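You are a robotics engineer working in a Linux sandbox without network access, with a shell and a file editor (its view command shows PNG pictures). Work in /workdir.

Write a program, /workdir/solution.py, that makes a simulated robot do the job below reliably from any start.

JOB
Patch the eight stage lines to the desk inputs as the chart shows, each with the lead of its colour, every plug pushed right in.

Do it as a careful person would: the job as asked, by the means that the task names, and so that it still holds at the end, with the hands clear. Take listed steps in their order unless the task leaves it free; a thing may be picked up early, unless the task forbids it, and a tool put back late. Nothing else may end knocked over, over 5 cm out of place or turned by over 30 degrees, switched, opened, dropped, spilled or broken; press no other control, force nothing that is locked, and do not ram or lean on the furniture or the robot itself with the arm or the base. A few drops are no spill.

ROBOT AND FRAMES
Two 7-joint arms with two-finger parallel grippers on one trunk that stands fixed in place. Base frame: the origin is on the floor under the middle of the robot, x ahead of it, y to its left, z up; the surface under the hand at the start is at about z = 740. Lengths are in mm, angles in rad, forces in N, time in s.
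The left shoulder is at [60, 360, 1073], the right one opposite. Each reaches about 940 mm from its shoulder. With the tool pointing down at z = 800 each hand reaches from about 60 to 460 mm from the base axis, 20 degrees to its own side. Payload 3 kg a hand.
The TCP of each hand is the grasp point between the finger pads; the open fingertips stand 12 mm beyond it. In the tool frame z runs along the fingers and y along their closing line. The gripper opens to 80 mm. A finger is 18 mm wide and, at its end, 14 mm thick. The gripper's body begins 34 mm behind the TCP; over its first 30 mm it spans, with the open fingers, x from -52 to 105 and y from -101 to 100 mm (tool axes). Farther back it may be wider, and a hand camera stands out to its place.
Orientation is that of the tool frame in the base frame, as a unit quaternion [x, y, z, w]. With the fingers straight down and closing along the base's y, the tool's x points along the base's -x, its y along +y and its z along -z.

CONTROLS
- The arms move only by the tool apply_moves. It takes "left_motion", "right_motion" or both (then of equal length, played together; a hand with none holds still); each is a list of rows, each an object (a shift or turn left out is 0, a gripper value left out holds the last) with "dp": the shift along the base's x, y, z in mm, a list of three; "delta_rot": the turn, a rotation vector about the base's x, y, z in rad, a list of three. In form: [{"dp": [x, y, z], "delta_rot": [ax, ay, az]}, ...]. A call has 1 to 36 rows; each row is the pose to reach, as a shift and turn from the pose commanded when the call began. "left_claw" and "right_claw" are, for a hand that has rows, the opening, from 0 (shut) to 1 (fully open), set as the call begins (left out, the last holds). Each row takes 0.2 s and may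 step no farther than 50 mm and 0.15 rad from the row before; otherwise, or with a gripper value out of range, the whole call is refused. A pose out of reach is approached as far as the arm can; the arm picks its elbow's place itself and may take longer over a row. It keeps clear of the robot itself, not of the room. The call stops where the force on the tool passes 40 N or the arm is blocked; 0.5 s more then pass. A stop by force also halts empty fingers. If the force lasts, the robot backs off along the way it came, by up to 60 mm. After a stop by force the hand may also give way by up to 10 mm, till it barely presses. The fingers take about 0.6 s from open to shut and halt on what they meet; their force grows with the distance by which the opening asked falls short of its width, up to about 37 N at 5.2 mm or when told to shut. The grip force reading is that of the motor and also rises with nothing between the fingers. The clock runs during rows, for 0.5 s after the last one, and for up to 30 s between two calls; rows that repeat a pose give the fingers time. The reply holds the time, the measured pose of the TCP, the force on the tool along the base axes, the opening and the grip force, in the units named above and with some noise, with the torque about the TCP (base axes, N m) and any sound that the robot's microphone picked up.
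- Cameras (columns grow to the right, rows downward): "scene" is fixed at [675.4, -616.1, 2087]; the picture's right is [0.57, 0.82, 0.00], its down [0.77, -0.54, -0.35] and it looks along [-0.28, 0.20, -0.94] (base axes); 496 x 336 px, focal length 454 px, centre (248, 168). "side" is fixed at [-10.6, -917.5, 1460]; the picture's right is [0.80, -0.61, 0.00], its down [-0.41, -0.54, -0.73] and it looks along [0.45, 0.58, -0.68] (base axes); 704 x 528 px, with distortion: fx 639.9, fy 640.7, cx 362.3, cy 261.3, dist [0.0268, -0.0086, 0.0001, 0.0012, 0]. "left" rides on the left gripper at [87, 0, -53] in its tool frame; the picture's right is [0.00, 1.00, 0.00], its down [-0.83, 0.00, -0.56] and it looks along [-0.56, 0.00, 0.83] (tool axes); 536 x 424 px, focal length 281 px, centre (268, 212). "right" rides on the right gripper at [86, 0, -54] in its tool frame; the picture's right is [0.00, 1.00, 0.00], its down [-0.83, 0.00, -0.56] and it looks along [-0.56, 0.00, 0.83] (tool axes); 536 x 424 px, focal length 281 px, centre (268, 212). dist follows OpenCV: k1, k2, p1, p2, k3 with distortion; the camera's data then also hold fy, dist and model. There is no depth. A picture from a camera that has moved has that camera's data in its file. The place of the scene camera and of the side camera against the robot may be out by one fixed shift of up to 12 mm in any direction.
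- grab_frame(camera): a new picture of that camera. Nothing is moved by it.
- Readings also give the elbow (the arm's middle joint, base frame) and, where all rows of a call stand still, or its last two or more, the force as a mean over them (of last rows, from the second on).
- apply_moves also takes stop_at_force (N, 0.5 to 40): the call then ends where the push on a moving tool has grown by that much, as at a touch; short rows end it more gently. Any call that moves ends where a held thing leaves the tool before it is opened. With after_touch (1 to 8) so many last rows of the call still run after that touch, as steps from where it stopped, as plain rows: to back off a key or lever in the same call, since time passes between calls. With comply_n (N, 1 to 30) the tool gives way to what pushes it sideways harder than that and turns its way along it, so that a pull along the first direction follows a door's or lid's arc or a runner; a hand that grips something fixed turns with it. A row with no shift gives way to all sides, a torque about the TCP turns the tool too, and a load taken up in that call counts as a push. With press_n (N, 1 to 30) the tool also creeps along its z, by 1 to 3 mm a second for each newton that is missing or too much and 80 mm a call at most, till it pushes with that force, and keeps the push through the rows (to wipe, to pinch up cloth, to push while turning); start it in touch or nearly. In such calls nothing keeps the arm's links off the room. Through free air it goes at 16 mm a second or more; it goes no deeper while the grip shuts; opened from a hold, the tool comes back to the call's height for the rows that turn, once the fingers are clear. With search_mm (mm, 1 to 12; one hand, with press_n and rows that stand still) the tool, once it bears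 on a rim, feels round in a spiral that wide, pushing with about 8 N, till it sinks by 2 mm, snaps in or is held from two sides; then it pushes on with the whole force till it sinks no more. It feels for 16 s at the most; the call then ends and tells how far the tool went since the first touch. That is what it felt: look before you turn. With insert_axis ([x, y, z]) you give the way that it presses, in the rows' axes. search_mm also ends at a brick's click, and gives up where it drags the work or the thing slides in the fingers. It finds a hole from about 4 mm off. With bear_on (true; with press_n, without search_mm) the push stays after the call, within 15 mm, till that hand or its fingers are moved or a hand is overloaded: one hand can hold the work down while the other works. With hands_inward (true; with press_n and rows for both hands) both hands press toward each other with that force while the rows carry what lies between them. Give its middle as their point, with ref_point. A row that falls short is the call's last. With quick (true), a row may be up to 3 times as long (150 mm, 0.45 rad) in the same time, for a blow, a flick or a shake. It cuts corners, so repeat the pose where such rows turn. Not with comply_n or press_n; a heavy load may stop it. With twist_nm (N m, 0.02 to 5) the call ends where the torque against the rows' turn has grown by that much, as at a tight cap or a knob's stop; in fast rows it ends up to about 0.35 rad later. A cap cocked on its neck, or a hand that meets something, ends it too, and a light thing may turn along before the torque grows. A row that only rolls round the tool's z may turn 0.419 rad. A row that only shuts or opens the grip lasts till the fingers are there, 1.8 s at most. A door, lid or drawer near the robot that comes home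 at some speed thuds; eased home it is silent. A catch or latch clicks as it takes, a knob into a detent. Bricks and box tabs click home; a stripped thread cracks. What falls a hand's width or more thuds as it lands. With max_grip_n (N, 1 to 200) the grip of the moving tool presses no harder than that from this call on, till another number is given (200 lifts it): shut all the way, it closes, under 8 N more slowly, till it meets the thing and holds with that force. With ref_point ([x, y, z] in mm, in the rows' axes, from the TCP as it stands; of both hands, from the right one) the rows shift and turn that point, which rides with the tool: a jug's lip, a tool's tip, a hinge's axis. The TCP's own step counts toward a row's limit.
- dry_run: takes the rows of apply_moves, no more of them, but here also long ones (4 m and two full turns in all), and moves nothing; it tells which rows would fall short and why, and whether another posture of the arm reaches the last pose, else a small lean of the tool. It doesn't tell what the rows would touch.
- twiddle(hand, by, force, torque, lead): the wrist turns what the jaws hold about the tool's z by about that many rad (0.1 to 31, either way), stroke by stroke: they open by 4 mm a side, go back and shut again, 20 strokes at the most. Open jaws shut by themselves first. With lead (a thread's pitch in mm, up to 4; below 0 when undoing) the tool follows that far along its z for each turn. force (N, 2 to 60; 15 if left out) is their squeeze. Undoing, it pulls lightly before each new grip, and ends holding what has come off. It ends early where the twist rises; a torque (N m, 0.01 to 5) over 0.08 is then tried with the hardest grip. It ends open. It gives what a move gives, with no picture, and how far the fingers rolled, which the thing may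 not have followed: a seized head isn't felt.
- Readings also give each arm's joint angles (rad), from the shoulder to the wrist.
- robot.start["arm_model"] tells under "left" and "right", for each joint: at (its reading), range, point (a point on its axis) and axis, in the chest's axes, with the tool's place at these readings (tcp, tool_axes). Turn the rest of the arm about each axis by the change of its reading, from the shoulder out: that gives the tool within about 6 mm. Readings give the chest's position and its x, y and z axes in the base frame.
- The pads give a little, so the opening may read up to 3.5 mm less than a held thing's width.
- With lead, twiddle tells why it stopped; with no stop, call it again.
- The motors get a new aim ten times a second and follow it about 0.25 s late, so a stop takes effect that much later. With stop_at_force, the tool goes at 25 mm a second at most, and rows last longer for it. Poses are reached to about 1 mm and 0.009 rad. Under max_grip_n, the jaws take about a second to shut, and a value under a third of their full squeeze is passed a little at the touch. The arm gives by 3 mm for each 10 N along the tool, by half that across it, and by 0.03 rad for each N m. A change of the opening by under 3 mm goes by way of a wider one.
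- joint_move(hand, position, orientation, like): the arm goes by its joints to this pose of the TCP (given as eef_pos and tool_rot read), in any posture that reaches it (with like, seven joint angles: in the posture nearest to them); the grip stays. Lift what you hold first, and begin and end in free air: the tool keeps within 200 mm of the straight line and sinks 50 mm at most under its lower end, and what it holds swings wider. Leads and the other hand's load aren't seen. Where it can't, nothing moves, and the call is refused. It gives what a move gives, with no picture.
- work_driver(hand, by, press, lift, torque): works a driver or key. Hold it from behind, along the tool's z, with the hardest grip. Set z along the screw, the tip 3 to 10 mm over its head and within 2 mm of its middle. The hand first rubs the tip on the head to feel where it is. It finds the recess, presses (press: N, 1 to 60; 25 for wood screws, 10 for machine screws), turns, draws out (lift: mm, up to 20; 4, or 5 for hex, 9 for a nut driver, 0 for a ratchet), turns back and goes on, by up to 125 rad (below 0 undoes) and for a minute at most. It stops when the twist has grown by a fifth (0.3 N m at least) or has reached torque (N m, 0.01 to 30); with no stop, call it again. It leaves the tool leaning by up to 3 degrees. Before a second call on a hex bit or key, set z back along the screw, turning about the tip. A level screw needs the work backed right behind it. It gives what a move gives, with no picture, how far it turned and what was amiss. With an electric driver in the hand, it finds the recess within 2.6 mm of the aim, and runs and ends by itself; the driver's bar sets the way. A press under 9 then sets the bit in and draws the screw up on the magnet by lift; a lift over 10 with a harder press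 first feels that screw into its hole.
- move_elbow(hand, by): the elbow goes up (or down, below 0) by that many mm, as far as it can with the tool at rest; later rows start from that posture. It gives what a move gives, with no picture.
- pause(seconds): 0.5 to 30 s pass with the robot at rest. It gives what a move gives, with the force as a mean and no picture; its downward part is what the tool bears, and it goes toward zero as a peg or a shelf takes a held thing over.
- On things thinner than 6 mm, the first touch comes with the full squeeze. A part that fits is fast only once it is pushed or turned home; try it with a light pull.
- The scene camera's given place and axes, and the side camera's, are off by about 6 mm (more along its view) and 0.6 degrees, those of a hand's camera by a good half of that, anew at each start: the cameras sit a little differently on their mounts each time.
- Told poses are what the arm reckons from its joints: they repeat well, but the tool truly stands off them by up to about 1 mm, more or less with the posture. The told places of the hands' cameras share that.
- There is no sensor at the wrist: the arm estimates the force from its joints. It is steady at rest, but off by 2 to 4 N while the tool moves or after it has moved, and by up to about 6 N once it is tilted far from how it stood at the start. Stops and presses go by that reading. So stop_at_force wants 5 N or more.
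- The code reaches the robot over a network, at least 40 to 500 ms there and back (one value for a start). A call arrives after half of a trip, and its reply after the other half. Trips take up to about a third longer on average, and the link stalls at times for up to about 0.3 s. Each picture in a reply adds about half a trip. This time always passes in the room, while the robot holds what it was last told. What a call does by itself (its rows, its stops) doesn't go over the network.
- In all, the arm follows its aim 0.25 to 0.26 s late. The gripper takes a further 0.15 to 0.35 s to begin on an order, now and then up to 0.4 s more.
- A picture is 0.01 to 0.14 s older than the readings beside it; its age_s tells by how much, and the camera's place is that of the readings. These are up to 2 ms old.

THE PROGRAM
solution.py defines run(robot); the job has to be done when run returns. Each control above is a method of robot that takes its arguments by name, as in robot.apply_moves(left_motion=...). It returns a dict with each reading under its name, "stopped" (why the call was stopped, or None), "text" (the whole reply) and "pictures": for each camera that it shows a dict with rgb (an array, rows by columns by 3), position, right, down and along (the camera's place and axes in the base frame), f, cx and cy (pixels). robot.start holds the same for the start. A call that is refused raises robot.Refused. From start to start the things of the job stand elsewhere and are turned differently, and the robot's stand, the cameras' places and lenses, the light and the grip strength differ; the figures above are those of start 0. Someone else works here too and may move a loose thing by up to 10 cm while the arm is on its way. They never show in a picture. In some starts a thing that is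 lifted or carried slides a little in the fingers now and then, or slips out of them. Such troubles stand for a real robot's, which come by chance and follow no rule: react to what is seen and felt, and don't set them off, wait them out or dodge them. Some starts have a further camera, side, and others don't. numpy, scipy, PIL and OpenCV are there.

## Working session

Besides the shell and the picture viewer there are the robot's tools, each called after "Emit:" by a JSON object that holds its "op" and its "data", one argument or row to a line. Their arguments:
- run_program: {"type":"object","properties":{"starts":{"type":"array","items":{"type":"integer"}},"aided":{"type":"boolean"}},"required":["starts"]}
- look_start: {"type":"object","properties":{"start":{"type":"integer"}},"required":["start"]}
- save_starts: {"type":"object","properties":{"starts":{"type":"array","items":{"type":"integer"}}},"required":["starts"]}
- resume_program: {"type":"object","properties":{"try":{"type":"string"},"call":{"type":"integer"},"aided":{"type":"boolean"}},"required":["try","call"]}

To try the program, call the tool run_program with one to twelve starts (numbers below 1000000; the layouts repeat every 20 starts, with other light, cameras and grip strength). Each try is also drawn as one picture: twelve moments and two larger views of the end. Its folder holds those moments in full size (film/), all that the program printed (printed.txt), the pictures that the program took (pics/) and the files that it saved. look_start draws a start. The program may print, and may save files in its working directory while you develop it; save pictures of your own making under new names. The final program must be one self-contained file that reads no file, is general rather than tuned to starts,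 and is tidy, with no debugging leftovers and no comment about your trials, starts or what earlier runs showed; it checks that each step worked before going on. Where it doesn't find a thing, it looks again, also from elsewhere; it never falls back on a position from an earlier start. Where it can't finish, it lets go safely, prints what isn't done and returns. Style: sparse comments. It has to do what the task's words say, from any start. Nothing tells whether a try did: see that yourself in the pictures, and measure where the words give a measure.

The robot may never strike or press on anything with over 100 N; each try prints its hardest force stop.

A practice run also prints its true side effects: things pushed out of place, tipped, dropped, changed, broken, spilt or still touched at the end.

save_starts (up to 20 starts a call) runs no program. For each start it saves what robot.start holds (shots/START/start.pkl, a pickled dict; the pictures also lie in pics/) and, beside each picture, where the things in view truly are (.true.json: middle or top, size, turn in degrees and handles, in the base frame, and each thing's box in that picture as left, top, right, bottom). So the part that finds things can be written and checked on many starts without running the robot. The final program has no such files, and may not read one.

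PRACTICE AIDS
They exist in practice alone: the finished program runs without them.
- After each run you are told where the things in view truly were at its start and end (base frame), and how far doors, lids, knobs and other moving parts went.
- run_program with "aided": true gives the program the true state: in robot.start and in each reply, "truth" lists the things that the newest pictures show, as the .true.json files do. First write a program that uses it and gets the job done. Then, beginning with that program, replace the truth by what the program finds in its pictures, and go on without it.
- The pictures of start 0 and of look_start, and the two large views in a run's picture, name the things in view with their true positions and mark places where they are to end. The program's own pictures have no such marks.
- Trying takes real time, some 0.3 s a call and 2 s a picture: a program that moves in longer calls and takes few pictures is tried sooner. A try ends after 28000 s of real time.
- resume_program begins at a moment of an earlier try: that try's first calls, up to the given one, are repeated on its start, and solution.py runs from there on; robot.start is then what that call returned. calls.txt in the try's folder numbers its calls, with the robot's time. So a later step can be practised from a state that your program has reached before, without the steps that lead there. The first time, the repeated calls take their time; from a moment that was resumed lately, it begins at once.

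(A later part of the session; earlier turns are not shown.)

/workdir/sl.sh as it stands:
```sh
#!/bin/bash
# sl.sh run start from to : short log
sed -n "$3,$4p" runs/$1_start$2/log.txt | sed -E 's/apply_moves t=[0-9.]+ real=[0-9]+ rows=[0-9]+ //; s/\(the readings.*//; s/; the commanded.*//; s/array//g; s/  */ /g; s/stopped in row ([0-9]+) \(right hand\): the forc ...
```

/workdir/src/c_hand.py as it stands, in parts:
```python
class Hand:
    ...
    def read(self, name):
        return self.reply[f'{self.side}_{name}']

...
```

```bash
cd /workdir && timeout 280 python3 mock.py 006_start0 009_start0 016_start0 > tmp/mock_out.txt 2>&1; tail -3 tmp/mock_out.txt; grep -E "^(in |=====|PULL|    stands|n[0-9]+_(passed|TROUBLE))" tmp/mock/log.txt | cut -c1-70 | sed -E 's/  */ /g' | tr '\n' ';' | cut -c1-2500
```

```text
===== white;in 8 True 0 1;in G True 0 1;===== blue;in 7 False 7 0;in E False 7 0;===== yellow;in 4 False 7 0;n085_passed [];in F True 0 1;===== grey;n089_TROUBLE [] the plug is not where it was seen;n096_TROUBLE [] the plug is not where it was seen;in 6 True 0 1;n105_TROUBLE [] the plug had to be moved first;n110_TROUBLE [] the plug had to be moved first;n115_TROUBLE [] the plug had to be moved first;PULL 6;in 6 False 7 0;n140_TROUBLE [] the plug is not where it was seen;in H False 7 0;===== green;in 5 True 4 1;in C True 0 1; stands 5 0.0 -4.0;===== purple;in 3 True 0 1;n201_TROUBLE [] the plug is not where it was seen;n205_TROUBLE [] the plug is not where it was seen;n209_TROUBLE [] the plug is not where it was seen;PULL 3;in 3 False 7 0;n235_TROUBLE [] the second plug is not in sight;PULL 3;in 3 False 7 0;n261_TROUBLE [] the second plug is not in sight;PULL 3;in 3 True 6 4;n284_TROUBLE [] the second plug is not in sight;PULL 3;in 3 True 0 1;n290_TROUBLE []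 the second plug is not in sight;===== red;in 2 True 0 1;in A False 7 0;===== orange;in 1 False 7 0;in B True 7 4; stands B 0.45 0.0;PULL A;in A True 0 1;PULL E;n375_passed [];in E True 0 1;PULL H;in H True 0 1;PULL 1;in 1 True 0 1;PULL 4;in 4 False 7 0;PULL 6;in 6 False 7 0;PULL 7;in 7 False 7 0;===== inspection;===== white;n457_TROUBLE [] the plug had to be moved first;n462_TROUBLE [] the plug had to be moved first;n467_TROUBLE [] the plug had to be moved first;n472_TROUBLE [] the plug had to be moved first;in 8 False 7 0;in G False 7 0;===== blue;n525_TROUBLE [] the plug had to be moved first;n530_TROUBLE [] the plug had to be moved first;n535_TROUBLE [] the plug had to be moved first;PULL 7;in 7 True 2 1;n546_TROUBLE [] the second plug is not in sight;PULL 7;in 7 True 0 1;n552_TROUBLE [] the second plug is not in sight;PULL 7;in 7 True 0 1;n558_TROUBLE [] the second plug is not in sight;PULL 7;in 7 False 7 0;n584_TROUBLE [] the second plug is not in sight;PULL 7;in 7 False 7 0;===== grey;n610_TROUBLE [] the plug had to be moved first;n615_TROUBLE [] the plug had to be moved first;n620_TROUBLE [] the plug had to be moved first;PULL 6;in 6 True 4 4;n636_TROUBLE [] the plug is not where it was seen;in H True 0 1; stands 6 1.14 -2.5;===== green;in 5 False 7 0;in C False 7 0;===== yellow;in F False 7 0;===== purple;in 3 True 0 1;n731_TROUBLE [] the plug is not where it was seen;n735_TROUBLE [] the plug is not where it was seen;n739_TROUBLE [] the plug is not where it was seen;PULL 3;in 3 True 0 1;n745_TR
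```

Emit:
{"op": "run_program", "data": {
  "starts": [100,101,102,103,105,108,110,111,113,114,115,119]
}}

```text
start 100: the program ran to its end; ended at 1844 s after 770 calls; force stops 1, the hardest at 154 N; side effects: none; picture: runs/028_start100/film.png
truly, at the start (base frame, mm): red patch lead middle [325.0, -631.0, 752.0]; red plug middle [306.0, -534.0, 756.0], turned 0.0 degrees; red plug middle [344.0, -534.0, 756.0], turned -180.0 degrees; orange patch lead middle [481.0, 4.0, 752.0]; orange plug middle [462.0, -92.0, 756.0], turned -179.0 degrees; orange plug middle [500.0, -92.0, 756.0], turned -1.0 degrees; green patch lead middle [560.0, -631.0, 752.0]; green plug middle [540.0, -534.0, 756.0], turned -2.0 degrees; green plug middle [578.0, -534.0, 756.0], turned -1.0 degrees; purple patch lead middle [404.0, -631.0, 752.0]; purple plug middle [384.0, -534.0, 756.0], turned -180.0 degrees; purple plug middle [422.0, -534.0, 756.0], turned 0.0 degrees; blue patch lead middle [559.0, 4.0, 752.0]; blue plug middle [540.0, -92.0, 756.0], turned 0.0 degrees; blue plug middle [578.0, -92.0, 756.0], turned -180.0 degrees; yellow patch lead middle [325.0, 5.0, 752.0]
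truly, at the end (base frame, mm): red patch lead middle [473.0, -231.0, 847.0]; red plug middle [491.0, -194.0, 803.0], turned 63.0 degrees; red plug middle [435.0, -228.0, 803.0], turned 125.0 degrees; orange patch lead middle [456.0, -239.0, 845.0]; orange plug middle [435.0, -194.0, 803.0], turned -54.0 degrees; orange plug middle [490.0, -228.0, 803.0], turned -76.0 degrees; green patch lead middle [497.0, -283.0, 829.0]; green plug middle [434.0, -330.0, 803.0], turned 138.0 degrees; green plug middle [491.0, -262.0, 803.0], turned 5.0 degrees; purple patch lead middle [451.0, -307.0, 830.0]; purple plug middle [490.0, -296.0, 803.0], turned -45.0 degrees; purple plug middle [434.0, -262.0, 803.0], turned 96.0 degrees; blue patch lead middle [496.0, -378.0, 828.0]; blue plug middle [434.0, -398.0, 803.0], turned -85.0 degrees; blue plug middle [491.0, -330.0, 803.0], turned 6.0 degrees; yellow patch lead middle [495.0, -322.0, 829.0]
All eight leads are patched.
real 4334

start 101: the program ran to its end; ended at 3403 s after 1489 calls; force stops 10, the hardest at 40 N; side effects: none; picture: runs/028_start101/film.png
truly, at the start (base frame, mm): red patch lead middle [323.0, -538.0, 752.0]; red plug middle [304.0, -441.0, 756.0], turned 0.0 degrees; red plug middle [342.0, -441.0, 756.0], turned -180.0 degrees; orange patch lead middle [478.0, 98.0, 752.0]; orange plug middle [460.0, 1.0, 756.0], turned -179.0 degrees; orange plug middle [498.0, 1.0, 756.0], turned -1.0 degrees; green patch lead middle [558.0, -537.0, 752.0]; green plug middle [538.0, -441.0, 756.0], turned -2.0 degrees; green plug middle [576.0, -441.0, 756.0], turned -1.0 degrees; purple patch lead middle [402.0, -538.0, 752.0]; purple plug middle [382.0, -441.0, 756.0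], turned -180.0 degrees; purple plug middle [420.0, -441.0, 756.0], turned 0.0 degrees; blue patch lead middle [557.0, 98.0, 752.0]; blue plug middle [538.0, 1.0, 756.0], turned 0.0 degrees; blue plug middle [576.0, 1.0, 756.0], turned -180.0 degrees; yellow patch lead middle [322.0, 98.0, 752.0]
truly, at the end (base frame, mm): red patch lead middle [475.0, -155.0, 838.0]; red plug middle [488.0, -101.0, 803.0], turned 125.0 degrees; red plug middle [432.0, -135.0, 803.0], turned 126.0 degrees; orange patch lead middle [465.0, -139.0, 836.0]; orange plug middle [432.0, -101.0, 803.0], turned -83.0 degrees; orange plug middle [488.0, -135.0, 803.0], turned 131.0 degrees; green patch lead middle [476.0, -180.0, 821.0]; green plug middle [432.0, -237.0, 803.0], turned 169.0 degrees; green plug middle [488.0, -169.0, 803.0], turned -56.0 degrees; purple patch lead middle [469.0, -219.0, 836.0]; purple plug middle [488.0, -203.0, 803.0], turned -45.0 degrees; purple plug middle [432.0, -169.0, 803.0], turned 126.0 degrees; blue patch lead middle [491.0, -291.0, 818.0]; blue plug middle [431.0, -305.0, 803.0], turned -55.0 degrees; blue plug middle [488.0, -237.0, 803.0], turned 6.0 degrees; yellow patch lead middle [486.0, -226.0, 820.0]
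Gave up: the arm did not get there.
Not done: these leads are not patched: grey.
real 7700

start 102: the program ran to its end; ended at 1708 s after 666 calls; force stops 0; side effects: none; picture: runs/028_start102/film.png
truly, at the start (base frame, mm): red patch lead middle [323.0, -638.0, 752.0]; red plug middle [304.0, -541.0, 756.0], turned 0.0 degrees; red plug middle [342.0, -541.0, 756.0], turned -180.0 degrees; orange patch lead middle [478.0, -2.0, 752.0]; orange plug middle [460.0, -99.0, 756.0], turned -179.0 degrees; orange plug middle [498.0, -99.0, 756.0], turned -1.0 degrees; green patch lead middle [558.0, -637.0, 752.0]; green plug middle [538.0, -541.0, 756.0], turned -2.0 degrees; green plug middle [576.0, -541.0, 756.0], turned -1.0 degrees; purple patch lead middle [402.0, -638.0, 752.0]; purple plug middle [382.0, -541.0, 756.0], turned -180.0 degrees; purple plug middle [420.0, -541.0, 756.0], turned 0.0 degrees; blue patch lead middle [557.0, -2.0, 752.0]; blue plug middle [538.0, -99.0, 756.0], turned 0.0 degrees; blue plug middle [576.0, -99.0, 756.0], turned -180.0 degrees; yellow patch lead middle [322.0, -2.0, 752.0]
truly, at the end (base frame, mm): red patch lead middle [488.0, -250.0, 839.0]; red plug middle [488.0, -201.0, 803.0], turned 155.0 degrees; red plug middle [432.0, -235.0, 803.0], turned 125.0 degrees; orange patch lead middle [457.0, -245.0, 846.0]; orange plug middle [432.0, -201.0, 803.0], turned -84.0 degrees; orange plug middle [488.0, -235.0, 803.0], turned 133.0 degrees; green patch lead middle [483.0, -281.0, 826.0]; green plug middle [432.0, -337.0, 803.0], turned 141.0 degrees; green plug middle [488.0, -269.0, 803.0], turned -27.0 degrees; purple patch lead middle [469.0, -321.0, 835.0]; purple plug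 middle [488.0, -303.0, 803.0], turned -47.0 degrees; purple plug middle [432.0, -269.0, 803.0], turned 126.0 degrees; blue patch lead middle [487.0, -381.0, 834.0]; blue plug middle [432.0, -405.0, 803.0], turned -55.0 degrees; blue plug middle [488.0, -337.0, 803.0], turned 156.0 degrees; yellow patch lead middle [488.0, -328.0, 818.0]
All eight leads are patched.
real 4027

start 103: the program ran to its end; ended at 1467 s after 557 calls; force stops 0; side effects: none; picture: runs/028_start103/film.png
truly, at the start (base frame, mm): red patch lead middle [323.0, -488.0, 752.0]; red plug middle [304.0, -391.0, 756.0], turned 0.0 degrees; red plug middle [342.0, -391.0, 756.0], turned -180.0 degrees; orange patch lead middle [478.0, 148.0, 752.0]; orange plug middle [460.0, 51.0, 756.0], turned -179.0 degrees; orange plug middle [498.0, 51.0, 756.0], turned -1.0 degrees; green patch lead middle [558.0, -487.0, 752.0]; green plug middle [538.0, -391.0, 756.0], turned -2.0 degrees; green plug middle [576.0, -391.0, 756.0], turned -1.0 degrees; purple patch lead middle [402.0, -488.0, 752.0]; purple plug middle [382.0, -391.0, 756.0], turned -180.0 degrees; purple plug middle [420.0, -391.0, 756.0], turned 0.0 degrees; blue patch lead middle [557.0, 148.0, 752.0]; blue plug middle [538.0, 51.0, 756.0], turned 0.0 degrees; blue plug middle [576.0, 51.0, 756.0], turned -180.0 degrees; yellow patch lead middle [322.0, 148.0, 752.0]
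truly, at the end (base frame, mm): red patch lead middle [491.0, -96.0, 844.0]; red plug middle [488.0, -51.0, 803.0], turned -28.0 degrees; red plug middle [432.0, -85.0, 803.0], turned 126.0 degrees; orange patch lead middle [466.0, -90.0, 843.0]; orange plug middle [432.0, -51.0, 803.0], turned -83.0 degrees; orange plug middle [488.0, -85.0, 803.0], turned 133.0 degrees; green patch lead middle [480.0, -130.0, 828.0]; green plug middle [432.0, -187.0, 804.0], turned 172.0 degrees; green plug middle [488.0, -119.0, 803.0], turned -56.0 degrees; purple patch lead middle [454.0, -169.0, 848.0]; purple plug middle [488.0, -153.0, 803.0], turned -47.0 degrees; purple plug middle [432.0, -119.0, 803.0], turned 97.0 degrees; blue patch lead middle [456.0, -218.0, 837.0]; blue plug middle [432.0, -255.0, 803.0], turned -54.0 degrees; blue plug middle [488.0, -187.0, 803.0], turned 153.0 degrees; yellow patch lead middle [474.0, -179.0, 826.0]
All eight leads are patched.
real 3775

start 105: the program ran to its end; ended at 1622 s after 579 calls; force stops 1, the hardest at 40 N; side effects: none; picture: runs/028_start105/film.png
truly, at the start (base frame, mm): red patch lead middle [373.0, -488.0, 752.0]; red plug middle [354.0, -391.0, 756.0], turned 0.0 degrees; red plug middle [392.0, -391.0, 756.0], turned -180.0 degrees; orange patch lead middle [528.0, 148.0, 752.0]; orange plug middle [510.0, 51.0, 756.0], turned -179.0 degrees; orange plug middle [548.0, 51.0, 756.0], turned -1.0 degrees; green patch lead middle [608.0, -487.0, 752.0]; green plug middle [588.0, -391.0, 756.0], turned -2.0 degrees; green plug middle [626.0, -391.0, 756.0], turned -1.0 degrees; purple patch lead middle [452.0, -487.0, 752.0]; purple plug middle [432.0, -391.0, 756.0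], turned -180.0 degrees; purple plug middle [470.0, -391.0, 756.0], turned 0.0 degrees; blue patch lead middle [607.0, 148.0, 752.0]; blue plug middle [588.0, 51.0, 756.0], turned 0.0 degrees; blue plug middle [626.0, 51.0, 756.0], turned -180.0 degrees; yellow patch lead middle [372.0, 148.0, 752.0]
truly, at the end (base frame, mm): red patch lead middle [534.0, -98.0, 829.0]; red plug middle [538.0, -51.0, 803.0], turned -27.0 degrees; red plug middle [482.0, -85.0, 803.0], turned 126.0 degrees; orange patch lead middle [508.0, -94.0, 846.0]; orange plug middle [482.0, -51.0, 803.0], turned -84.0 degrees; orange plug middle [538.0, -85.0, 803.0], turned 134.0 degrees; green patch lead middle [532.0, -135.0, 825.0]; green plug middle [482.0, -187.0, 803.0], turned 171.0 degrees; green plug middle [538.0, -119.0, 803.0], turned -56.0 degrees; purple patch lead middle [521.0, -169.0, 837.0]; purple plug middle [538.0, -153.0, 803.0], turned -49.0 degrees; purple plug middle [482.0, -119.0, 803.0], turned 126.0 degrees; blue patch lead middle [536.0, -232.0, 837.0]; blue plug middle [482.0, -255.0, 803.0], turned -55.0 degrees; blue plug middle [538.0, -187.0, 803.0], turned 155.0 degrees; yellow patch lead middle [537.0, -180.0, 821.0]
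All eight leads are patched.
real 3884

start 108: the program ran to its end; ended at 1752 s after 601 calls; force stops 3, the hardest at 40 N; side effects: none; picture: runs/028_start108/film.png
truly, at the start (base frame, mm): red patch lead middle [373.0, -638.0, 752.0]; red plug middle [354.0, -541.0, 756.0], turned 0.0 degrees; red plug middle [392.0, -541.0, 756.0], turned -180.0 degrees; orange patch lead middle [528.0, -2.0, 752.0]; orange plug middle [510.0, -99.0, 756.0], turned -179.0 degrees; orange plug middle [548.0, -99.0, 756.0], turned -1.0 degrees; green patch lead middle [608.0, -637.0, 752.0]; green plug middle [588.0, -541.0, 756.0], turned -2.0 degrees; green plug middle [626.0, -541.0, 756.0], turned -1.0 degrees; purple patch lead middle [452.0, -637.0, 752.0]; purple plug middle [432.0, -541.0, 756.0], turned -180.0 degrees; purple plug middle [470.0, -541.0, 756.0], turned 0.0 degrees; blue patch lead middle [607.0, -2.0, 752.0]; blue plug middle [588.0, -99.0, 756.0], turned 0.0 degrees; blue plug middle [626.0, -99.0, 756.0], turned -180.0 degrees; yellow patch lead middle [372.0, -2.0, 752.0]
truly, at the end (base frame, mm): red patch lead middle [520.0, -249.0, 841.0]; red plug middle [538.0, -201.0, 803.0], turned -26.0 degrees; red plug middle [483.0, -235.0, 803.0], turned 97.0 degrees; orange patch lead middle [515.0, -239.0, 846.0]; orange plug middle [483.0, -201.0, 803.0], turned -54.0 degrees; orange plug middle [538.0, -235.0, 803.0], turned 133.0 degrees; green patch lead middle [538.0, -284.0, 833.0]; green plug middle [482.0, -337.0, 803.0], turned 142.0 degrees; green plug middle [538.0, -269.0, 803.0], turned -25.0 degrees; purple patch lead middle [500.0, -313.0, 835.0]; purple plug middle [538.0, -303.0, 803.0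], turned -46.0 degrees; purple plug middle [482.0, -269.0, 803.0], turned 96.0 degrees; blue patch lead middle [528.0, -392.0, 828.0]; blue plug middle [482.0, -405.0, 803.0], turned -54.0 degrees; blue plug middle [538.0, -337.0, 803.0], turned 65.0 degrees; yellow patch lead middle [542.0, -330.0, 830.0]
All eight leads are patched.
real 4254

start 110: the program ran to its end; ended at 1900 s after 760 calls; force stops 2, the hardest at 40 N; side effects: none; picture: runs/028_start110/film.png
truly, at the start (base frame, mm): red patch lead middle [323.0, -538.0, 752.0]; red plug middle [304.0, -441.0, 756.0], turned 0.0 degrees; red plug middle [342.0, -441.0, 756.0], turned -180.0 degrees; orange patch lead middle [478.0, 98.0, 752.0]; orange plug middle [460.0, 1.0, 756.0], turned -179.0 degrees; orange plug middle [498.0, 1.0, 756.0], turned -1.0 degrees; green patch lead middle [558.0, -537.0, 752.0]; green plug middle [538.0, -441.0, 756.0], turned -2.0 degrees; green plug middle [576.0, -441.0, 756.0], turned -1.0 degrees; purple patch lead middle [402.0, -538.0, 752.0]; purple plug middle [382.0, -441.0, 756.0], turned -180.0 degrees; purple plug middle [420.0, -441.0, 756.0], turned 0.0 degrees; blue patch lead middle [557.0, 98.0, 752.0]; blue plug middle [538.0, 1.0, 756.0], turned 0.0 degrees; blue plug middle [576.0, 1.0, 756.0], turned -180.0 degrees; yellow patch lead middle [322.0, 98.0, 752.0]
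truly, at the end (base frame, mm): red patch lead middle [470.0, -150.0, 838.0]; red plug middle [488.0, -101.0, 803.0], turned 125.0 degrees; red plug middle [432.0, -135.0, 803.0], turned 96.0 degrees; orange patch lead middle [451.0, -139.0, 852.0]; orange plug middle [432.0, -101.0, 803.0], turned -84.0 degrees; orange plug middle [488.0, -135.0, 803.0], turned 133.0 degrees; green patch lead middle [492.0, -186.0, 827.0]; green plug middle [432.0, -237.0, 803.0], turned 140.0 degrees; green plug middle [488.0, -169.0, 803.0], turned -26.0 degrees; purple patch lead middle [445.0, -211.0, 841.0]; purple plug middle [488.0, -203.0, 803.0], turned -47.0 degrees; purple plug middle [433.0, -169.0, 803.0], turned 98.0 degrees; blue patch lead middle [468.0, -260.0, 854.0]; blue plug middle [432.0, -305.0, 803.0], turned -83.0 degrees; blue plug middle [488.0, -237.0, 803.0], turned 151.0 degrees; yellow patch lead middle [491.0, -226.0, 821.0]
All eight leads are patched.
real 4337

start 111: the program ran to its end; ended at 1436 s after 595 calls; force stops 1, the hardest at 40 N; side effects: none; picture: runs/028_start111/film.png
truly, at the start (base frame, mm): red patch lead middle [321.0, -541.0, 752.0]; red plug middle [302.0, -444.0, 756.0], turned 0.0 degrees; red plug middle [341.0, -444.0, 756.0], turned -180.0 degrees; orange patch lead middle [478.0, 94.0, 752.0]; orange plug middle [459.0, -3.0, 756.0], turned -179.0 degrees; orange plug middle [497.0, -3.0, 756.0], turned -1.0 degrees; green patch lead middle [556.0, -541.0, 752.0]; green plug middle [536.0, -445.0, 756.0], turned -2.0 degrees; green plug middle [574.0, -445.0, 756.0], turned -1.0 degrees; purple patch lead middle [400.0, -541.0, 752.0]; purple plug middle [381.0, -444.0,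 756.0], turned -180.0 degrees; purple plug middle [418.0, -444.0, 756.0], turned 0.0 degrees; blue patch lead middle [556.0, 94.0, 752.0]; blue plug middle [537.0, -3.0, 756.0], turned 0.0 degrees; blue plug middle [575.0, -3.0, 756.0], turned -180.0 degrees; yellow patch lead middle [322.0, 94.0, 752.0]
truly, at the end (base frame, mm): red patch lead middle [480.0, -152.0, 843.0]; red plug middle [487.0, -105.0, 803.0], turned -24.0 degrees; red plug middle [431.0, -139.0, 803.0], turned 126.0 degrees; orange patch lead middle [463.0, -143.0, 841.0]; orange plug middle [431.0, -105.0, 803.0], turned -84.0 degrees; orange plug middle [487.0, -139.0, 803.0], turned 132.0 degrees; green patch lead middle [481.0, -185.0, 828.0]; green plug middle [431.0, -241.0, 803.0], turned 142.0 degrees; green plug middle [487.0, -173.0, 803.0], turned -26.0 degrees; purple patch lead middle [461.0, -221.0, 852.0]; purple plug middle [487.0, -207.0, 803.0], turned -48.0 degrees; purple plug middle [431.0, -173.0, 803.0], turned 96.0 degrees; blue patch lead middle [458.0, -264.0, 839.0]; blue plug middle [431.0, -309.0, 803.0], turned -83.0 degrees; blue plug middle [487.0, -241.0, 803.0], turned 151.0 degrees; yellow patch lead middle [489.0, -235.0, 826.0]
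All eight leads are patched.
real 3724

start 113: the program ran to its end; ended at 1808 s after 696 calls; force stops 1, the hardest at 40 N; side effects: none; picture: runs/028_start113/film.png
truly, at the start (base frame, mm): red patch lead middle [425.0, -590.0, 752.0]; red plug middle [406.0, -493.0, 756.0], turned 0.0 degrees; red plug middle [444.0, -493.0, 756.0], turned -180.0 degrees; orange patch lead middle [580.0, 46.0, 752.0]; orange plug middle [562.0, -51.0, 756.0], turned -179.0 degrees; orange plug middle [600.0, -51.0, 756.0], turned -1.0 degrees; green patch lead middle [659.0, -589.0, 752.0]; green plug middle [640.0, -493.0, 756.0], turned -2.0 degrees; green plug middle [678.0, -493.0, 756.0], turned -1.0 degrees; purple patch lead middle [503.0, -589.0, 752.0]; purple plug middle [484.0, -493.0, 756.0], turned -180.0 degrees; purple plug middle [522.0, -493.0, 756.0], turned 0.0 degrees; blue patch lead middle [659.0, 46.0, 752.0]; blue plug middle [640.0, -51.0, 756.0], turned 0.0 degrees; blue plug middle [678.0, -51.0, 756.0], turned -180.0 degrees; yellow patch lead middle [424.0, 46.0, 752.0]
truly, at the end (base frame, mm): red patch lead middle [584.0, -203.0, 833.0]; red plug middle [590.0, -153.0, 803.0], turned -55.0 degrees; red plug middle [534.0, -187.0, 803.0], turned 126.0 degrees; orange patch lead middle [585.0, -179.0, 837.0]; orange plug middle [534.0, -153.0, 803.0], turned -53.0 degrees; orange plug middle [590.0, -187.0, 803.0], turned -176.0 degrees; green patch lead middle [571.0, -274.0, 844.0]; green plug middle [590.0, -221.0, 803.0], turned -25.0 degrees; green plug middle [534.0, -289.0, 803.0], turned 173.0 degrees; purple patch lead middle [563.0, -274.0, 843.0]; purple plug middle [590.0, -255.0, 803.0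], turned -48.0 degrees; purple plug middle [534.0, -221.0, 803.0], turned 126.0 degrees; blue patch lead middle [592.0, -344.0, 820.0]; blue plug middle [534.0, -357.0, 803.0], turned -54.0 degrees; blue plug middle [590.0, -289.0, 803.0], turned 94.0 degrees; yellow patch lead middle [589.0, -281.0, 822.0]
All eight leads are patched.
real 4355

start 114: the program ran to its end; ended at 1560 s after 1226 calls; force stops 0; side effects: none; picture: runs/028_start114/film.png
truly, at the start (base frame, mm): red patch lead middle [323.0, -488.0, 752.0]; red plug middle [304.0, -391.0, 756.0], turned 0.0 degrees; red plug middle [342.0, -391.0, 756.0], turned -180.0 degrees; orange patch lead middle [478.0, 148.0, 752.0]; orange plug middle [460.0, 51.0, 756.0], turned -179.0 degrees; orange plug middle [498.0, 51.0, 756.0], turned -1.0 degrees; green patch lead middle [558.0, -487.0, 752.0]; green plug middle [538.0, -391.0, 756.0], turned -2.0 degrees; green plug middle [576.0, -391.0, 756.0], turned -1.0 degrees; purple patch lead middle [402.0, -488.0, 752.0]; purple plug middle [382.0, -391.0, 756.0], turned -180.0 degrees; purple plug middle [420.0, -391.0, 756.0], turned 0.0 degrees; blue patch lead middle [557.0, 148.0, 752.0]; blue plug middle [538.0, 51.0, 756.0], turned 0.0 degrees; blue plug middle [576.0, 51.0, 756.0], turned -180.0 degrees; yellow patch lead middle [322.0, 148.0, 752.0]
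truly, at the end (base frame, mm): red patch lead middle [323.0, -488.0, 752.0]; red plug middle [304.0, -391.0, 756.0], turned 0.0 degrees; red plug middle [342.0, -391.0, 756.0], turned -180.0 degrees; orange patch lead middle [478.0, 148.0, 752.0]; orange plug middle [460.0, 51.0, 756.0], turned -178.0 degrees; orange plug middle [498.0, 51.0, 756.0], turned -1.0 degrees; green patch lead middle [558.0, -487.0, 752.0]; green plug middle [538.0, -391.0, 756.0], turned 178.0 degrees; green plug middle [576.0, -391.0, 756.0], turned 0.0 degrees; purple patch lead middle [402.0, -488.0, 752.0]; purple plug middle [382.0, -391.0, 756.0], turned 180.0 degrees; purple plug middle [420.0, -391.0, 756.0], turned 0.0 degrees; blue patch lead middle [557.0, 148.0, 752.0]; blue plug middle [538.0, 51.0, 756.0], turned 0.0 degrees; blue plug middle [576.0, 51.0, 756.0], turned -180.0 degrees; yellow patch lead middle [322.0, 148.0, 752.0]
Gave up: the arm did not get there.
Not done: these leads are not patched: red, orange, yellow, green, blue, purple, white, grey.
real 2103

start 115: the program ran to its end; ended at 1488 s after 607 calls; force stops 3, the hardest at 40 N; side effects: none; picture: runs/028_start115/film.png
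truly, at the start (base frame, mm): red patch lead middle [323.0, -538.0, 752.0]; red plug middle [304.0, -441.0, 756.0], turned 0.0 degrees; red plug middle [342.0, -441.0, 756.0], turned -180.0 degrees; orange patch lead middle [478.0, 98.0, 752.0]; orange plug middle [460.0, 1.0, 756.0], turned -179.0 degrees; orange plug middle [498.0, 1.0, 756.0], turned -1.0 degrees; green patch lead middle [558.0, -537.0, 752.0]; green plug middle [538.0, -441.0, 756.0], turned -2.0 degrees; green plug middle [576.0, -441.0, 756.0], turned -1.0 degrees; purple patch lead middle [402.0, -538.0, 752.0]; purple plug middle [382.0, -441.0, 756.0], turned -180.0 degrees; purple plug middle [420.0, -441.0, 756.0], turned 0.0 degrees; blue patch lead middle [557.0, 98.0, 752.0]; blue plug middle [538.0, 1.0, 756.0], turned 0.0 degrees; blue plug middle [576.0, 1.0, 756.0], turned -180.0 degrees; yellow patch lead middle [322.0, 98.0, 752.0]
truly, at the end (base frame, mm): red patch lead middle [486.0, -149.0, 843.0]; red plug middle [488.0, -101.0, 803.0], turned -27.0 degrees; red plug middle [432.0, -135.0, 803.0], turned 125.0 degrees; orange patch lead middle [467.0, -140.0, 846.0]; orange plug middle [433.0, -101.0, 803.0], turned -84.0 degrees; orange plug middle [488.0, -135.0, 803.0], turned 133.0 degrees; green patch lead middle [485.0, -180.0, 828.0]; green plug middle [432.0, -237.0, 803.0], turned 142.0 degrees; green plug middle [488.0, -169.0, 803.0], turned -26.0 degrees; purple patch lead middle [470.0, -218.0, 853.0]; purple plug middle [489.0, -203.0, 803.0], turned -48.0 degrees; purple plug middle [432.0, -169.0, 803.0], turned 126.0 degrees; blue patch lead middle [490.0, -292.0, 828.0]; blue plug middle [432.0, -305.0, 803.0], turned -54.0 degrees; blue plug middle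 [488.0, -237.0, 803.0], turned 4.0 degrees; yellow patch lead middle [493.0, -221.0, 827.0]
All eight leads are patched.
real 3713

start 119: the program ran to its end; ended at 1590 s after 617 calls; force stops 1, the hardest at 40 N; side effects: none; picture: runs/028_start119/film.png
truly, at the start (base frame, mm): red patch lead middle [323.0, -538.0, 752.0]; red plug middle [304.0, -441.0, 756.0], turned 0.0 degrees; red plug middle [342.0, -441.0, 756.0], turned -180.0 degrees; orange patch lead middle [478.0, 98.0, 752.0]; orange plug middle [460.0, 1.0, 756.0], turned -179.0 degrees; orange plug middle [498.0, 1.0, 756.0], turned -1.0 degrees; green patch lead middle [558.0, -537.0, 752.0]; green plug middle [538.0, -441.0, 756.0], turned -2.0 degrees; green plug middle [576.0, -441.0, 756.0], turned -1.0 degrees; purple patch lead middle [402.0, -538.0, 752.0]; purple plug middle [382.0, -441.0, 756.0], turned -180.0 degrees; purple plug middle [420.0, -441.0, 756.0], turned 0.0 degrees; blue patch lead middle [557.0, 98.0, 752.0]; blue plug middle [538.0, 1.0, 756.0], turned 0.0 degrees; blue plug middle [576.0, 1.0, 756.0], turned -180.0 degrees; yellow patch lead middle [322.0, 98.0, 752.0]
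truly, at the end (base frame, mm): red patch lead middle [476.0, -148.0, 843.0]; red plug middle [488.0, -101.0, 803.0], turned 127.0 degrees; red plug middle [433.0, -135.0, 803.0], turned 96.0 degrees; orange patch lead middle [466.0, -139.0, 840.0]; orange plug middle [432.0, -101.0, 803.0], turned -53.0 degrees; orange plug middle [488.0, -135.0, 803.0], turned 132.0 degrees; green patch lead middle [488.0, -190.0, 833.0]; green plug middle [432.0, -237.0, 803.0], turned 140.0 degrees; green plug middle [488.0, -169.0, 803.0], turned -26.0 degrees; purple patch lead middle [463.0, -216.0, 850.0]; purple plug middle [488.0, -203.0, 803.0], turned -48.0 degrees; purple plug middle [432.0, -169.0, 803.0], turned 96.0 degrees; blue patch lead middle [482.0, -290.0, 829.0]; blue plug middle [432.0, -305.0, 803.0], turned -55.0 degrees; blue plug middle [488.0, -237.0, 803.0], turned 33.0 degrees; yellow patch lead middle [492.0, -232.0, 835.0]
All eight leads are patched.
real 3815
```

```bash
cd /workdir && Q=1 W=260 ./sl.sh 028 114 1 30; echo ...; grep TROUBLE runs/028_start114/log.txt | cut -d']' -f2- | sort | uniq -c; tail -5 runs/028_start114/log.txt | cut -c1-400
```

```text
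 #1 p=[402.5 -341.1 1025.2] F=[-1.1, 0.6, -1.9] w=80.0 q=[-0.0, -0.6, 0.1, 2.8, 0.1, 1.0, 0.0]
 #2 p=[410.1 -280.3 1100. ] F=[0.2, -0.2, -0.6] w=80.0 q=[0.0, -0.6, 0.2, 2.6, 0.1, 1.2, 0.1]
 #4 p=[481.2 -171.9 906.6] F=[1.0, -0.4, -2.1] w=80.0 q=[0.1, 0.1, 0.3, 2.3, 0.1, 0.9, 0.3]
 #6 p=[461.6 -112.1 907.2] F=[0.3, 0.0, -0.2] w=80.0 q=[0.2, 0.1, 0.3, 2.5, -0.0, 0.6, 1.6]
 #8 p=[471.8 56.8 966.9] F=[-0.9, 1.1, -1.8] w=80.0 q=[0.3, 0.4, 0.5, 1.8, 0.1, 1.2, 0.7]
 #10 p=[461.4 -82.6 892.9] F=[-1.1, 0.9, -0.4] w=80.0 q=[0.0, 0.1, 0.6, 2.4, -0.1, 0.6, -0.9]
 #12 p=[462.1 -242.3 892.6] F=[-0.8, 0.8, -2.2] w=80.0 q=[-0.2, -0.0, 0.4, 2.7, 0.1, 0.5, -1.3]
 #14 p=[472. -401.7 967.3] F=[-1.2, -0.6, -0.7] w=80.0 q=[-0.4, -0.1, 0.3, 2.4, -0.0, 1.2, -0.1]
survey 0.15226707782274226 [0.1 -0.2 -1.6 0. 0. -0. ] [461.1 -170. 797.9]
 #16 p=[-0.1 -0.9 204.9] F=[-0.8, -2.2, 0.4] w=80.0 q=[-0.2, -0.4, 0.8, 2.7, 0.3, 0.4, 0.3]
===== white
 #18 p=[-38.2 234.5 169.5] F=[-0.5, -1.5, -1.7] w=80.0 q=[-0.1, 0.5, 0.9, 1.9, -0.1, 1.2, 0.9]
 box 0.56 0.84 [0.1 -1.2 0. ] -0.14
n001_lead [('white', ([-40., 235., -41.]), 'hd', -90, 'sl', 1, 0.58), ('white', ([-78., 234., -41.]), 'hd', -90, 'sl', 2, 0.58)]
 #20 p=[-39.3 241. 170.2] F=[-1.0, 0.2, -1.6] w=42.0 q=[0.1, 0.2, 0.8, 2.2, -0.3, 0.8, 1.4]
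 #21 p=[-39.8 241. 78.8] F=[-0.9, -0.7, -0.7] w=42.0 q=[0.2, 0.4, 0.7, 2.2, -0.6, 0.7, 1.6]
n002_side []
 #23 p=[-39. 240.9 79.4] F=[-0.7, 0.5, -0.8] w=42.0 q=[1.7, 0.5, -0.8, 2.2, 0.6, 0.7, 2.1]
n003_pick [('white', ([-40., 235., -41.]), 'hd', -90, 'sl', 1, 0.6)]
 #25 dry every row is in reach
grip 0.6 [-40.1 241.3 -35.6] [-90. 0.7 26. ]
 #26 p=[-40.1 240.6 -35.7] F=[-0.8, -0.5, -0.4] w=26.0 q=[1.5, 0.7, -0.6, 2.1, 0.8, 0.6, 1.9]
 #27 p=[-40.2 240.5 -35.6] F=[0.0, 0.9, -0.6] w=13.3 q=[1.5, 0.7, -0.6, 2.1, 0.8, 0.6, 1.9]
 #28 p=[-39.9 240.5 359.7] F=[-1.2, 0.5, -2.4] w=13.3 q=[2.3, 0.7, -1.8, 1.8, 0.7, 1.5, 2.0]
 #29 p=[-128.1 139.6 359.8] F=[-0.5, 1.8, -1.1] w=13.3 q=[2.6, 1.0, -2.2, 2.2, 0.8, 1.6, 1.2]
hanging
 #30 p=[-128.9 -63.8 95.2] F=[-1.0, 1.0, -0.9] w=13.3 q=[2.5, 0.9, -1.8, 2.9, 1.1, 1.1, 0.7]
laid
 #31 p=[-131. -79.5 24.8] F=[0.5, 1.4, -2.3] w=13.3 q=[1.5, 0.5, -1.1, 2.6, 0.7, 1.2, -0.3]
at wall
...
    287  the arm did not get there
    stands 8 0.73 1.0
n301_end []
    #1224 apply_moves t=1556.4 real=2099 rows=6 p=[-180.4   86.2  202.8] F=[-0.8, 0.9, 0.2] w=79.6 q=[2.4, -1.7, -1.1, 2.6, -1.3, 1.9, -3.6] right hand out of reach, approached as far as the arm can: row 1 (row 1: joint 2, 7 at its end (1 is at the shoulder); short by 27.0 mm and 0.122 rad)
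    #1225 apply_moves t=1558.4 real=2101 rows=5 p=[-180.4   86.2  202.8] F=[-1.0, 0.5, 0.0] w=79.6 q=[2.4, -1.7, -1.1, 2.6, -1.3, 1.9, -3.6]
    #1226 apply_moves t=1559.5 real=2103 rows=1 p=[-180.4   86.2  202.8] F=[-1.1, 0.5, 0.2] w=79.6 q=[2.4, -1.7, -1.1, 2.6, -1.3, 1.9, -3.6]
```

```bash
cd /workdir && grep -n "stopped" runs/028_start100/log.txt | grep -v "as much as was asked" | cut -c1-420; python3 - <<'E'
import re,glob
for d in sorted(glob.glob('runs/028_*')):
    L=open(d+'/log.txt').read().split('\n')
    out=[]; n=0
    for l in L:
        if l.startswith('===== '): out.append('|')
        if '_blocked' in l: n+=1
        if 'TROUBLE' in l: out.append('!')
        if l.startswith('PULL'): out.append('^')
        if l.startswith('in '): out.append(l.split()[1]+('*'*n)+('' if 'True' in l else '?')); n=0
    print(d[5:],int(d.split('start')[1])%20,''.join(out))
E
```

```text
251:    #202 apply_moves t=486.9 real=1145 rows=3 p=[ 27.5 -50.7  29. ] F=[0.6, 0.3, 0.4] w=12.7 q=[-0.0, 0.2, 0.0, 2.6, 0.2, 0.3, -1.7] the right tool went since the first touch: [-1.0, 0.1, -18.6] heard: snap stopped in row 3 (right hand): it sank and bears again, or is held from two sides; the commanded pose is now the measured one
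403:    #319 apply_moves t=772.9 real=2166 rows=2 p=[-132.6   22.7   36.2] F=[-1.0, -0.1, -2.7] w=0.0 q=[-0.0, 0.1, 0.2, 2.6, 0.1, 1.0, 0.1] stopped in row 2 (right hand): the held thing left the tool; the commanded pose is now the measured one
448:    #359 apply_moves t=887.2 real=2418 rows=18 p=[ 20.8  48.4 145. ] F=[-0.2, 0.3, 1.5] w=12.3 q=[-0.2, -0.1, 0.4, 2.6, 0.1, 0.7, -1.7] stopped in row 18 (right hand): the force on the tool passed its limit at 154 N (the readings are from after the stop); the commanded pose is now the measured one
458:    #367 apply_moves t=902.8 real=2531 rows=3 p=[26.3 55.  38.9] F=[-1.6, 1.5, 2.8] w=12.2 q=[-0.1, 0.2, 0.3, 2.6, -0.2, 0.4, -1.5] the right tool went since the first touch: [-1.3, 2.1, -29.9] heard: snap stopped in row 3 (right hand): it sank and bears again, or is held from two sides; the commanded pose is now the measured one
599:    #477 apply_moves t=1165.3 real=3309 rows=4 p=[-109.4  231.7   53.8] F=[0.0, -0.9, -1.1] w=0.0 q=[-0.1, 0.1, 0.9, 2.7, -0.5, 0.4, -1.3] stopped in row 2 (right hand): the held thing left the tool; the commanded pose is now the measured one
630:    #504 apply_moves t=1242.0 real=3445 rows=3 p=[ 29.1 117.4  46.4] F=[-3.3, -0.3, 0.6] w=12.5 q=[-1.8, -0.4, 2.2, 2.5, 0.7, 0.6, -2.1] the right tool went since the first touch: [-0.5, -1.8, -16.5] stopped in row 3 (right hand): it sank and bears again, or is held from two sides; the commanded pose is now the measured one
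028_start100 0 |8!G|7E|4F|!6H|5!!C|3D|2!A|1B|
028_start101 1 |8G|7E|4F|!6!!!^6*****!!!^6***!!|5***C|3!D|2!A|1B||!!!^6!!!^6!!!^6||!!!!!!!!!!!!|
028_start102 2 |8G|7E|4F|6H|5C|3D|2A|1B|
028_start103 3 |8G|7E|4F|6H|5C|3D|2A|1B|
028_start105 5 |8G|7E|4F|6H|5C|3D|2A|1B|
028_start108 8 |8G|7!!E|4F|6H|5C|3D|2A|1B|
028_start110 10 |8G|7!E|4F|6H|5C|3D|2A|1B|
028_start111 11 |8G|7E|4F|6H*|5C|3D|2A|1B|
028_start113 13 |8G|!!7!E|4F|6H*|!5C|3D|2A|1B*|
028_start114 14 |8!!!^!!!^!!!^!!|!!!!!!!!!!!!|!!!!!!!!!!!!|!!!!!!!!!!!!|!!!!!!!!!!!!|!!!!!!!!!!!!|!!!!!!!!!!!!|!!!!!!!!!!!!||!!!^!!!^!!!^!!!|!!!!!!!!!!!!|!!!!!!!!!!!!|!!!!!!!!!!!!|!!!!!!!!!!!!|!!!!!!!!!!!!|!!!!!!!!!!!!|!!!!!!!!!!!!||!!!^!!!^!!!^!!!|!!!!!!!!!!!!|!!!!!!!!!!!!|!!!!!!!!!!!!|!!!!!!!!!!!!|!!!!!!!!!!!!|!!!!!!!!!!!!|!!!!!!!!!!!!|
028_start115 15 |8G|7!E|4F*|6H|5C|3D|2A|1B|
028_start119 19 |8G|7!E|4F|6H|5C|3D|2A|1B|
```

```bash
cd /workdir && Q=1 W=230 ./sl.sh 028 114 30 72
```

```text
at wall
 #32 p=[-79.2 -79.3 46.1] F=[-2.8, 0.1, -1.4] w=13.3 q=[2.2, 0.3, -1.6, 2.9, 0.9, 0.4, -0.3]
upright
 #33 p=[-85.2 -79.2 46.5] F=[-0.6, 0.3, -2.1] w=12.9 q=[2.2, 0.3, -1.6, 2.9, 1.0, 0.4, -0.3]
 #35 p=[-28.5 -119.8 79.6] F=[-0.7, 0.3, -0.3] w=12.9 q=[2.0, 0.6, -1.6, 2.7, 1.0, 0.8, 0.7]
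 #36 p=[-27.8 -119.5 83.9] F=[-1.7, 1.1, -1.5] w=12.9 q=[2.0, 0.6, -1.6, 2.7, 1.0, 0.8, 0.7]
n004_held [('white', '', 'hd', 0, 'sl', -88, 0.49)] [2.2 -0.3 62.1] -2.1
 box 0.45 0.98 [-0. -0.3 0. ] 0.01
 #38 p=[-28.4 -119.8 69. ] F=[-1.3, 1.1, -1.3] w=12.9 q=[1.9, 0.6, -1.6, 2.7, 1.0, 0.7, 0.7]
 #39 p=[-28.2 -119.7 50. ] F=[-2.8, 0.3, -0.6] w=12.9 q=[1.9, 0.6, -1.4, 2.7, 1.1, 0.7, 0.7]
entered 12.1
 #40 p=[-28. -120.3 30.7] F=[-5.9, -2.3, 16.7] w=12.9 q=[1.7, 0.6, -1.3, 2.7, 1.1, 0.6, 0.6] heard: snap
pushed True [0.1 -0.7 31.5] [-5.9, -2.3, 16.7] 1
in 8 True 0 1
 #41 p=[-27.9 -119.7 30.4] F=[-1.1, 0.1, -0.7] w=19.9 q=[1.7, 0.6, -1.3, 2.7, 1.1, 0.6, 0.6]
 #42 p=[-32.1 -108.2 75. ] F=[-0.2, 0.4, -2.0] w=19.9 q=[2.0, 0.6, -1.6, 2.7, 1.0, 0.7, 0.8]
 #43 p=[-32. -108.2 170. ] F=[-0.7, -1.0, 1.1] w=19.9 q=[2.2, 0.8, -2.0, 2.7, 0.8, 1.0, 0.8]
 #44 p=[-69.8 -99.8 279.5] F=[0.5, 0.9, -1.5] w=19.9 q=[2.5, 1.0, -2.3, 2.6, 0.6, 1.4, -0.3]
 #45 joint_move t=108.4 real=164 rows=0 p=[-70.3 -100.6 279.9] F=[-1.0, 0.1, -2.4] w=19.9 q=[0.3, -0.7, -0.1, 2.7, -0.0, 1.1, 0.3]
 #46 p=[-90.5 -8. 170.2] F=[-1.0, 0.1, -1.1] w=80.0 q=[0.4, -0.2, 0.0, 2.5, 0.2, 1.2, 0.3]
 box 1.0 0.85 [0.7 -0.6 0. ] -0.03
n005_partner [('white', ([-189., -86., -40.]), 'hd', -162, 'sl', 5, 0.59)]
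 #48 p=[-181.3 -82.1 169.4] F=[-0.2, -0.4, -0.1] w=42.0 q=[0.8, -0.8, -0.5, 3.0, -0.3, 1.1, -2.0]
 #49 p=[-181.1 -81.8 81.8] F=[-1.6, 0.3, 0.0] w=42.0 q=[0.9, -0.4, -0.6, 3.0, -0.2, 0.9, -2.1]
n006_side []
 #51 p=[-181.3 -81.3 81.7] F=[-0.5, 1.2, -0.7] w=42.0 q=[1.2, -0.5, -0.8, 3.0, -0.5, 0.9, -3.2]
n007_pick [('white', ([-188., -86., -43.]), 'hd', -162, 'sl', 14, 0.54)]
no grip [np.float64(7.7)]
 #53 p=[-181.6 -81.8 170.4] F=[0.0, -1.7, -2.6] w=42.0 q=[1.1, -0.8, -0.6, 2.9, -0.5, 1.3, -3.1]
 #54 p=[-187.9 -82.3 170.4] F=[-0.3, -0.5, -0.6] w=42.0 q=[1.8, -1.7, -1.1, 2.8, -1.1, 2.1, -3.6] right hand out of reach, approached as far as the arm can: row 11 (row 11: joint 2, 7 at its end (1 is at the shoulder); short by 2.
n008_TROUBLE [] the arm did not get there
 #56 p=[-188. -82.3 170.3] F=[-0.8, -1.1, -0.1] w=56.0 q=[1.8, -1.7, -1.1, 2.8, -1.1, 2.1, -3.6]
 #57 p=[-188.4 -81.1 171.4] F=[0.4, -1.7, -0.1] w=56.0 q=[1.8, -1.7, -1.1, 2.8, -1.1, 2.1, -3.6]
 #58 p=[-188. -80.2 171.2] F=[-1.2, -0.4, -0.3] w=80.0 q=[1.8, -1.7, -1.1, 2.8, -1.1, 2.1, -3.6] right hand out of reach, approached as far as the arm can: row 1 (row 1: joint 2, 7 at its end (1 is at the shoulder); short by 13.0 
n009_TROUBLE [] the arm did not get there
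 #60 p=[-188. -80.2 171.2] F=[-1.5, -0.4, -0.9] w=80.0 q=[1.8, -1.7, -1.1, 2.8, -1.1, 2.1, -3.6]
 #61 p=[-188.3 -78.5 171.4] F=[-0.2, -0.1, -0.9] w=80.0 q=[1.8, -1.7, -1.1, 2.8, -1.1, 2.1, -3.6]
 #62 p=[-187.9 -78. 171.2] F=[-1.8, -1.0, -2.4] w=80.0 q=[1.8, -1.7, -1.1, 2.8, -1.1, 2.1, -3.6] right hand out of reach, approached as far as the arm can: row 1 (row 1: joint 2, 7 at its end (1 is at the shoulder); short by 13.0 
n010_TROUBLE [] the arm did not get there
 #64 p=[-187.9 -78. 171.2] F=[-1.4, -0.6, -1.7] w=80.0 q=[1.8, -1.7, -1.1, 2.8, -1.1, 2.1, -3.6]
 #65 p=[-188.7 -77. 171.9] F=[-1.0, -1.0, -0.7] w=80.0 q=[1.8, -1.7, -1.1, 2.8, -1.1, 2.1, -3.6]
PULL 8
 #66 p=[-188.7 -75.8 172. ] F=[-0.8, 0.4, -1.1] w=25.9 q=[1.8, -1.7, -1.1, 2.8, -1.1, 2.1, -3.6] right hand out of reach, approached as far as the arm can: row 1 (row 1: joint 2, 7 at its end (1 is at the shoulder); short by 8.0 m
```

```bash
cd /workdir && Q=1 W=210 ./sl.sh 028 100 432 462; grep -n "TROUBLE" runs/028_start101/log.txt | sed -E 's/n[0-9]+_TROUBLE \[\]//' | tr '\n' ';'
```

```text
 #345 p=[-123.8 28.6 82.7] F=[-1.7, -1.5, 0.1] w=42.6 q=[-0.3, -0.4, 0.7, 3.0, 0.3, 0.6, 0.8]
n066_side []
 #347 p=[-123.8 28.9 82.6] F=[-2.3, 0.9, -0.5] w=42.6 q=[-0.0, -0.3, 0.4, 3.0, 0.2, 0.6, -0.4]
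n067_pick [('green', ([-118., 33., -41.]), 'hd', 33, 'sl', 2, 0.55)]
 #349 dry every row is in reach
grip 1.7 [-124. 30.5 -33. ] [33.5 1.6 42. ]
 #350 p=[-123.9 30. -31.9] F=[0.9, -1.7, 1.5] w=42.6 q=[-0.3, 0.3, 0.3, 2.8, -1.4, 0.2, 0.8]
 #351 p=[-124. 29.8 -32. ] F=[0.7, -1.8, 1.5] w=12.9 q=[-0.3, 0.3, 0.3, 2.8, -1.4, 0.2, 0.8]
 #352 p=[-124.3 29.9 -2.2] F=[-2.4, -0.4, -1.8] w=12.9 q=[-0.5, 0.1, 0.7, 3.0, -0.6, 0.3, 0.2]
 #353 p=[-135.1 30.2 155.7] F=[0.0, -1.3, -1.7] w=12.9 q=[-0.2, -0.7, 0.6, 3.0, 0.4, 1.0, -0.8]
 #354 p=[-135.3 23.1 100.9] F=[-2.1, 0.6, 0.5] w=12.9 q=[-0.6, -0.2, 0.8, 2.7, 0.2, 1.2, 0.0]
 #355 p=[-131.3 22. 26.2] F=[-0.7, 0.0, -0.4] w=12.9 q=[-0.6, 0.2, 0.8, 2.6, -0.0, 1.0, 0.2]
at wall
 #356 p=[-79.2 21.9 47.4] F=[-2.5, -0.5, -0.8] w=13.2 q=[-0.5, -0.1, 0.8, 3.0, 0.4, 0.2, -0.0]
upright
 #357 p=[-85.4 22.6 47.5] F=[-1.1, -0.4, -0.3] w=12.6 q=[-0.5, -0.1, 0.8, 3.0, 0.4, 0.2, -0.0]
 #359 p=[20.8 48.4 145. ] F=[-0.2, 0.3, 1.5] w=12.3 q=[-0.2, -0.1, 0.4, 2.6, 0.1, 0.7, -1.7] stop18 passed its limit at 154 N 
n068_snag [] [20.8 48.4 145. ]
 #361 p=[21. 48.6 169.9] F=[-2.9, -0.4, -3.6] w=12.3 q=[-0.2, -0.2, 0.4, 2.6, 0.1, 0.8, -1.7]
 #362 p=[28.3 51.3 144.7] F=[0.0, -1.4, 0.8] w=12.3 q=[-0.2, -0.1, 0.4, 2.6, 0.1, 0.7, -1.8]
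 #363 p=[27.9 51.3 83.8] F=[-2.3, -0.7, 0.7] w=12.3 q=[-0.2, 0.0, 0.4, 2.6, -0.0, 0.5, -1.7]
n069_held [('green', '', 'hd', 0, 'sl', -90, 0.42)] [1.3 -0.1 71.6] -0.3
 box 0.68 0.74 [-0.3 0.3 0. ] 0.13
 #365 p=[27.7 52.4 78.4] F=[-2.6, 0.8, 1.3] w=12.3 q=[-0.2, 0.1, 0.4, 2.6, -0.1, 0.5, -1.7]
 #366 p=[28. 52.9 69.1] F=[-0.1, -1.3, 2.0] w=12.3 q=[-0.2, 0.1, 0.4, 2.6, -0.1, 0.5, -1.6] stop1 F
entered 2.5
 #367 p=[26.3 55. 38.9] F=[-1.6, 1.5, 2.8] w=12.2 q=[-0.1, 0.2, 0.3, 2.6, -0.2, 0.4, -1.5] the right tool went since the first touch: [-1.3, 2.1, -29.9] heard: snap stopped in row 3 (right hand): it sank and be
 #368 p=[26.7 54.6 39. ] F=[-4.2, -0.7, 12.4] w=12.2 q=[-0.2, 0.2, 0.4, 2.6, -0.2, 0.4, -1.6]
pushed True [0.7 -0.2 32.6] [-4.2, -0.7, 12.4] 1
in C True 0 1
 #369 p=[26.8 54.7 38.9] F=[-1.3, -0.7, 0.6] w=20.2 q=[-0.2, 0.2, 0.4, 2.6, -0.2, 0.4, -1.6]
281: no plug between the fingers;347: no plug between the fingers;465: no plug between the fingers;480: the second plug is not in sight;521: no plug between the fingers;607: no plug between the fingers;618: the plug is not where it was seen;707: the plug does not stand right in the fingers;743: the plug does not stand right in the fingers;869: the lead is caught;978: the lead is caught;1253: the plug is not where it was seen;1264: the plug is not where it was seen;1284: the plug is not where it was seen;1341: the hand met something above the plug;1359: the hand met something above the plug;1377: the hand met something above the plug;1419: the plug is not where it was seen;1433: the plug is not where it was seen;1464: the plug had to be moved first;1647: the plug is not where it was seen;1651: the arm did not get there;1655: the arm did not get there;1659: the arm did not get there;1663: the arm did not get there;1667: the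 arm did not get there;1671: the arm did not get there;1675: the arm did not get there;1679: the arm did not get there;1683: the arm did not get there;1687: the arm did not get there;1691: the arm did not get there;
```

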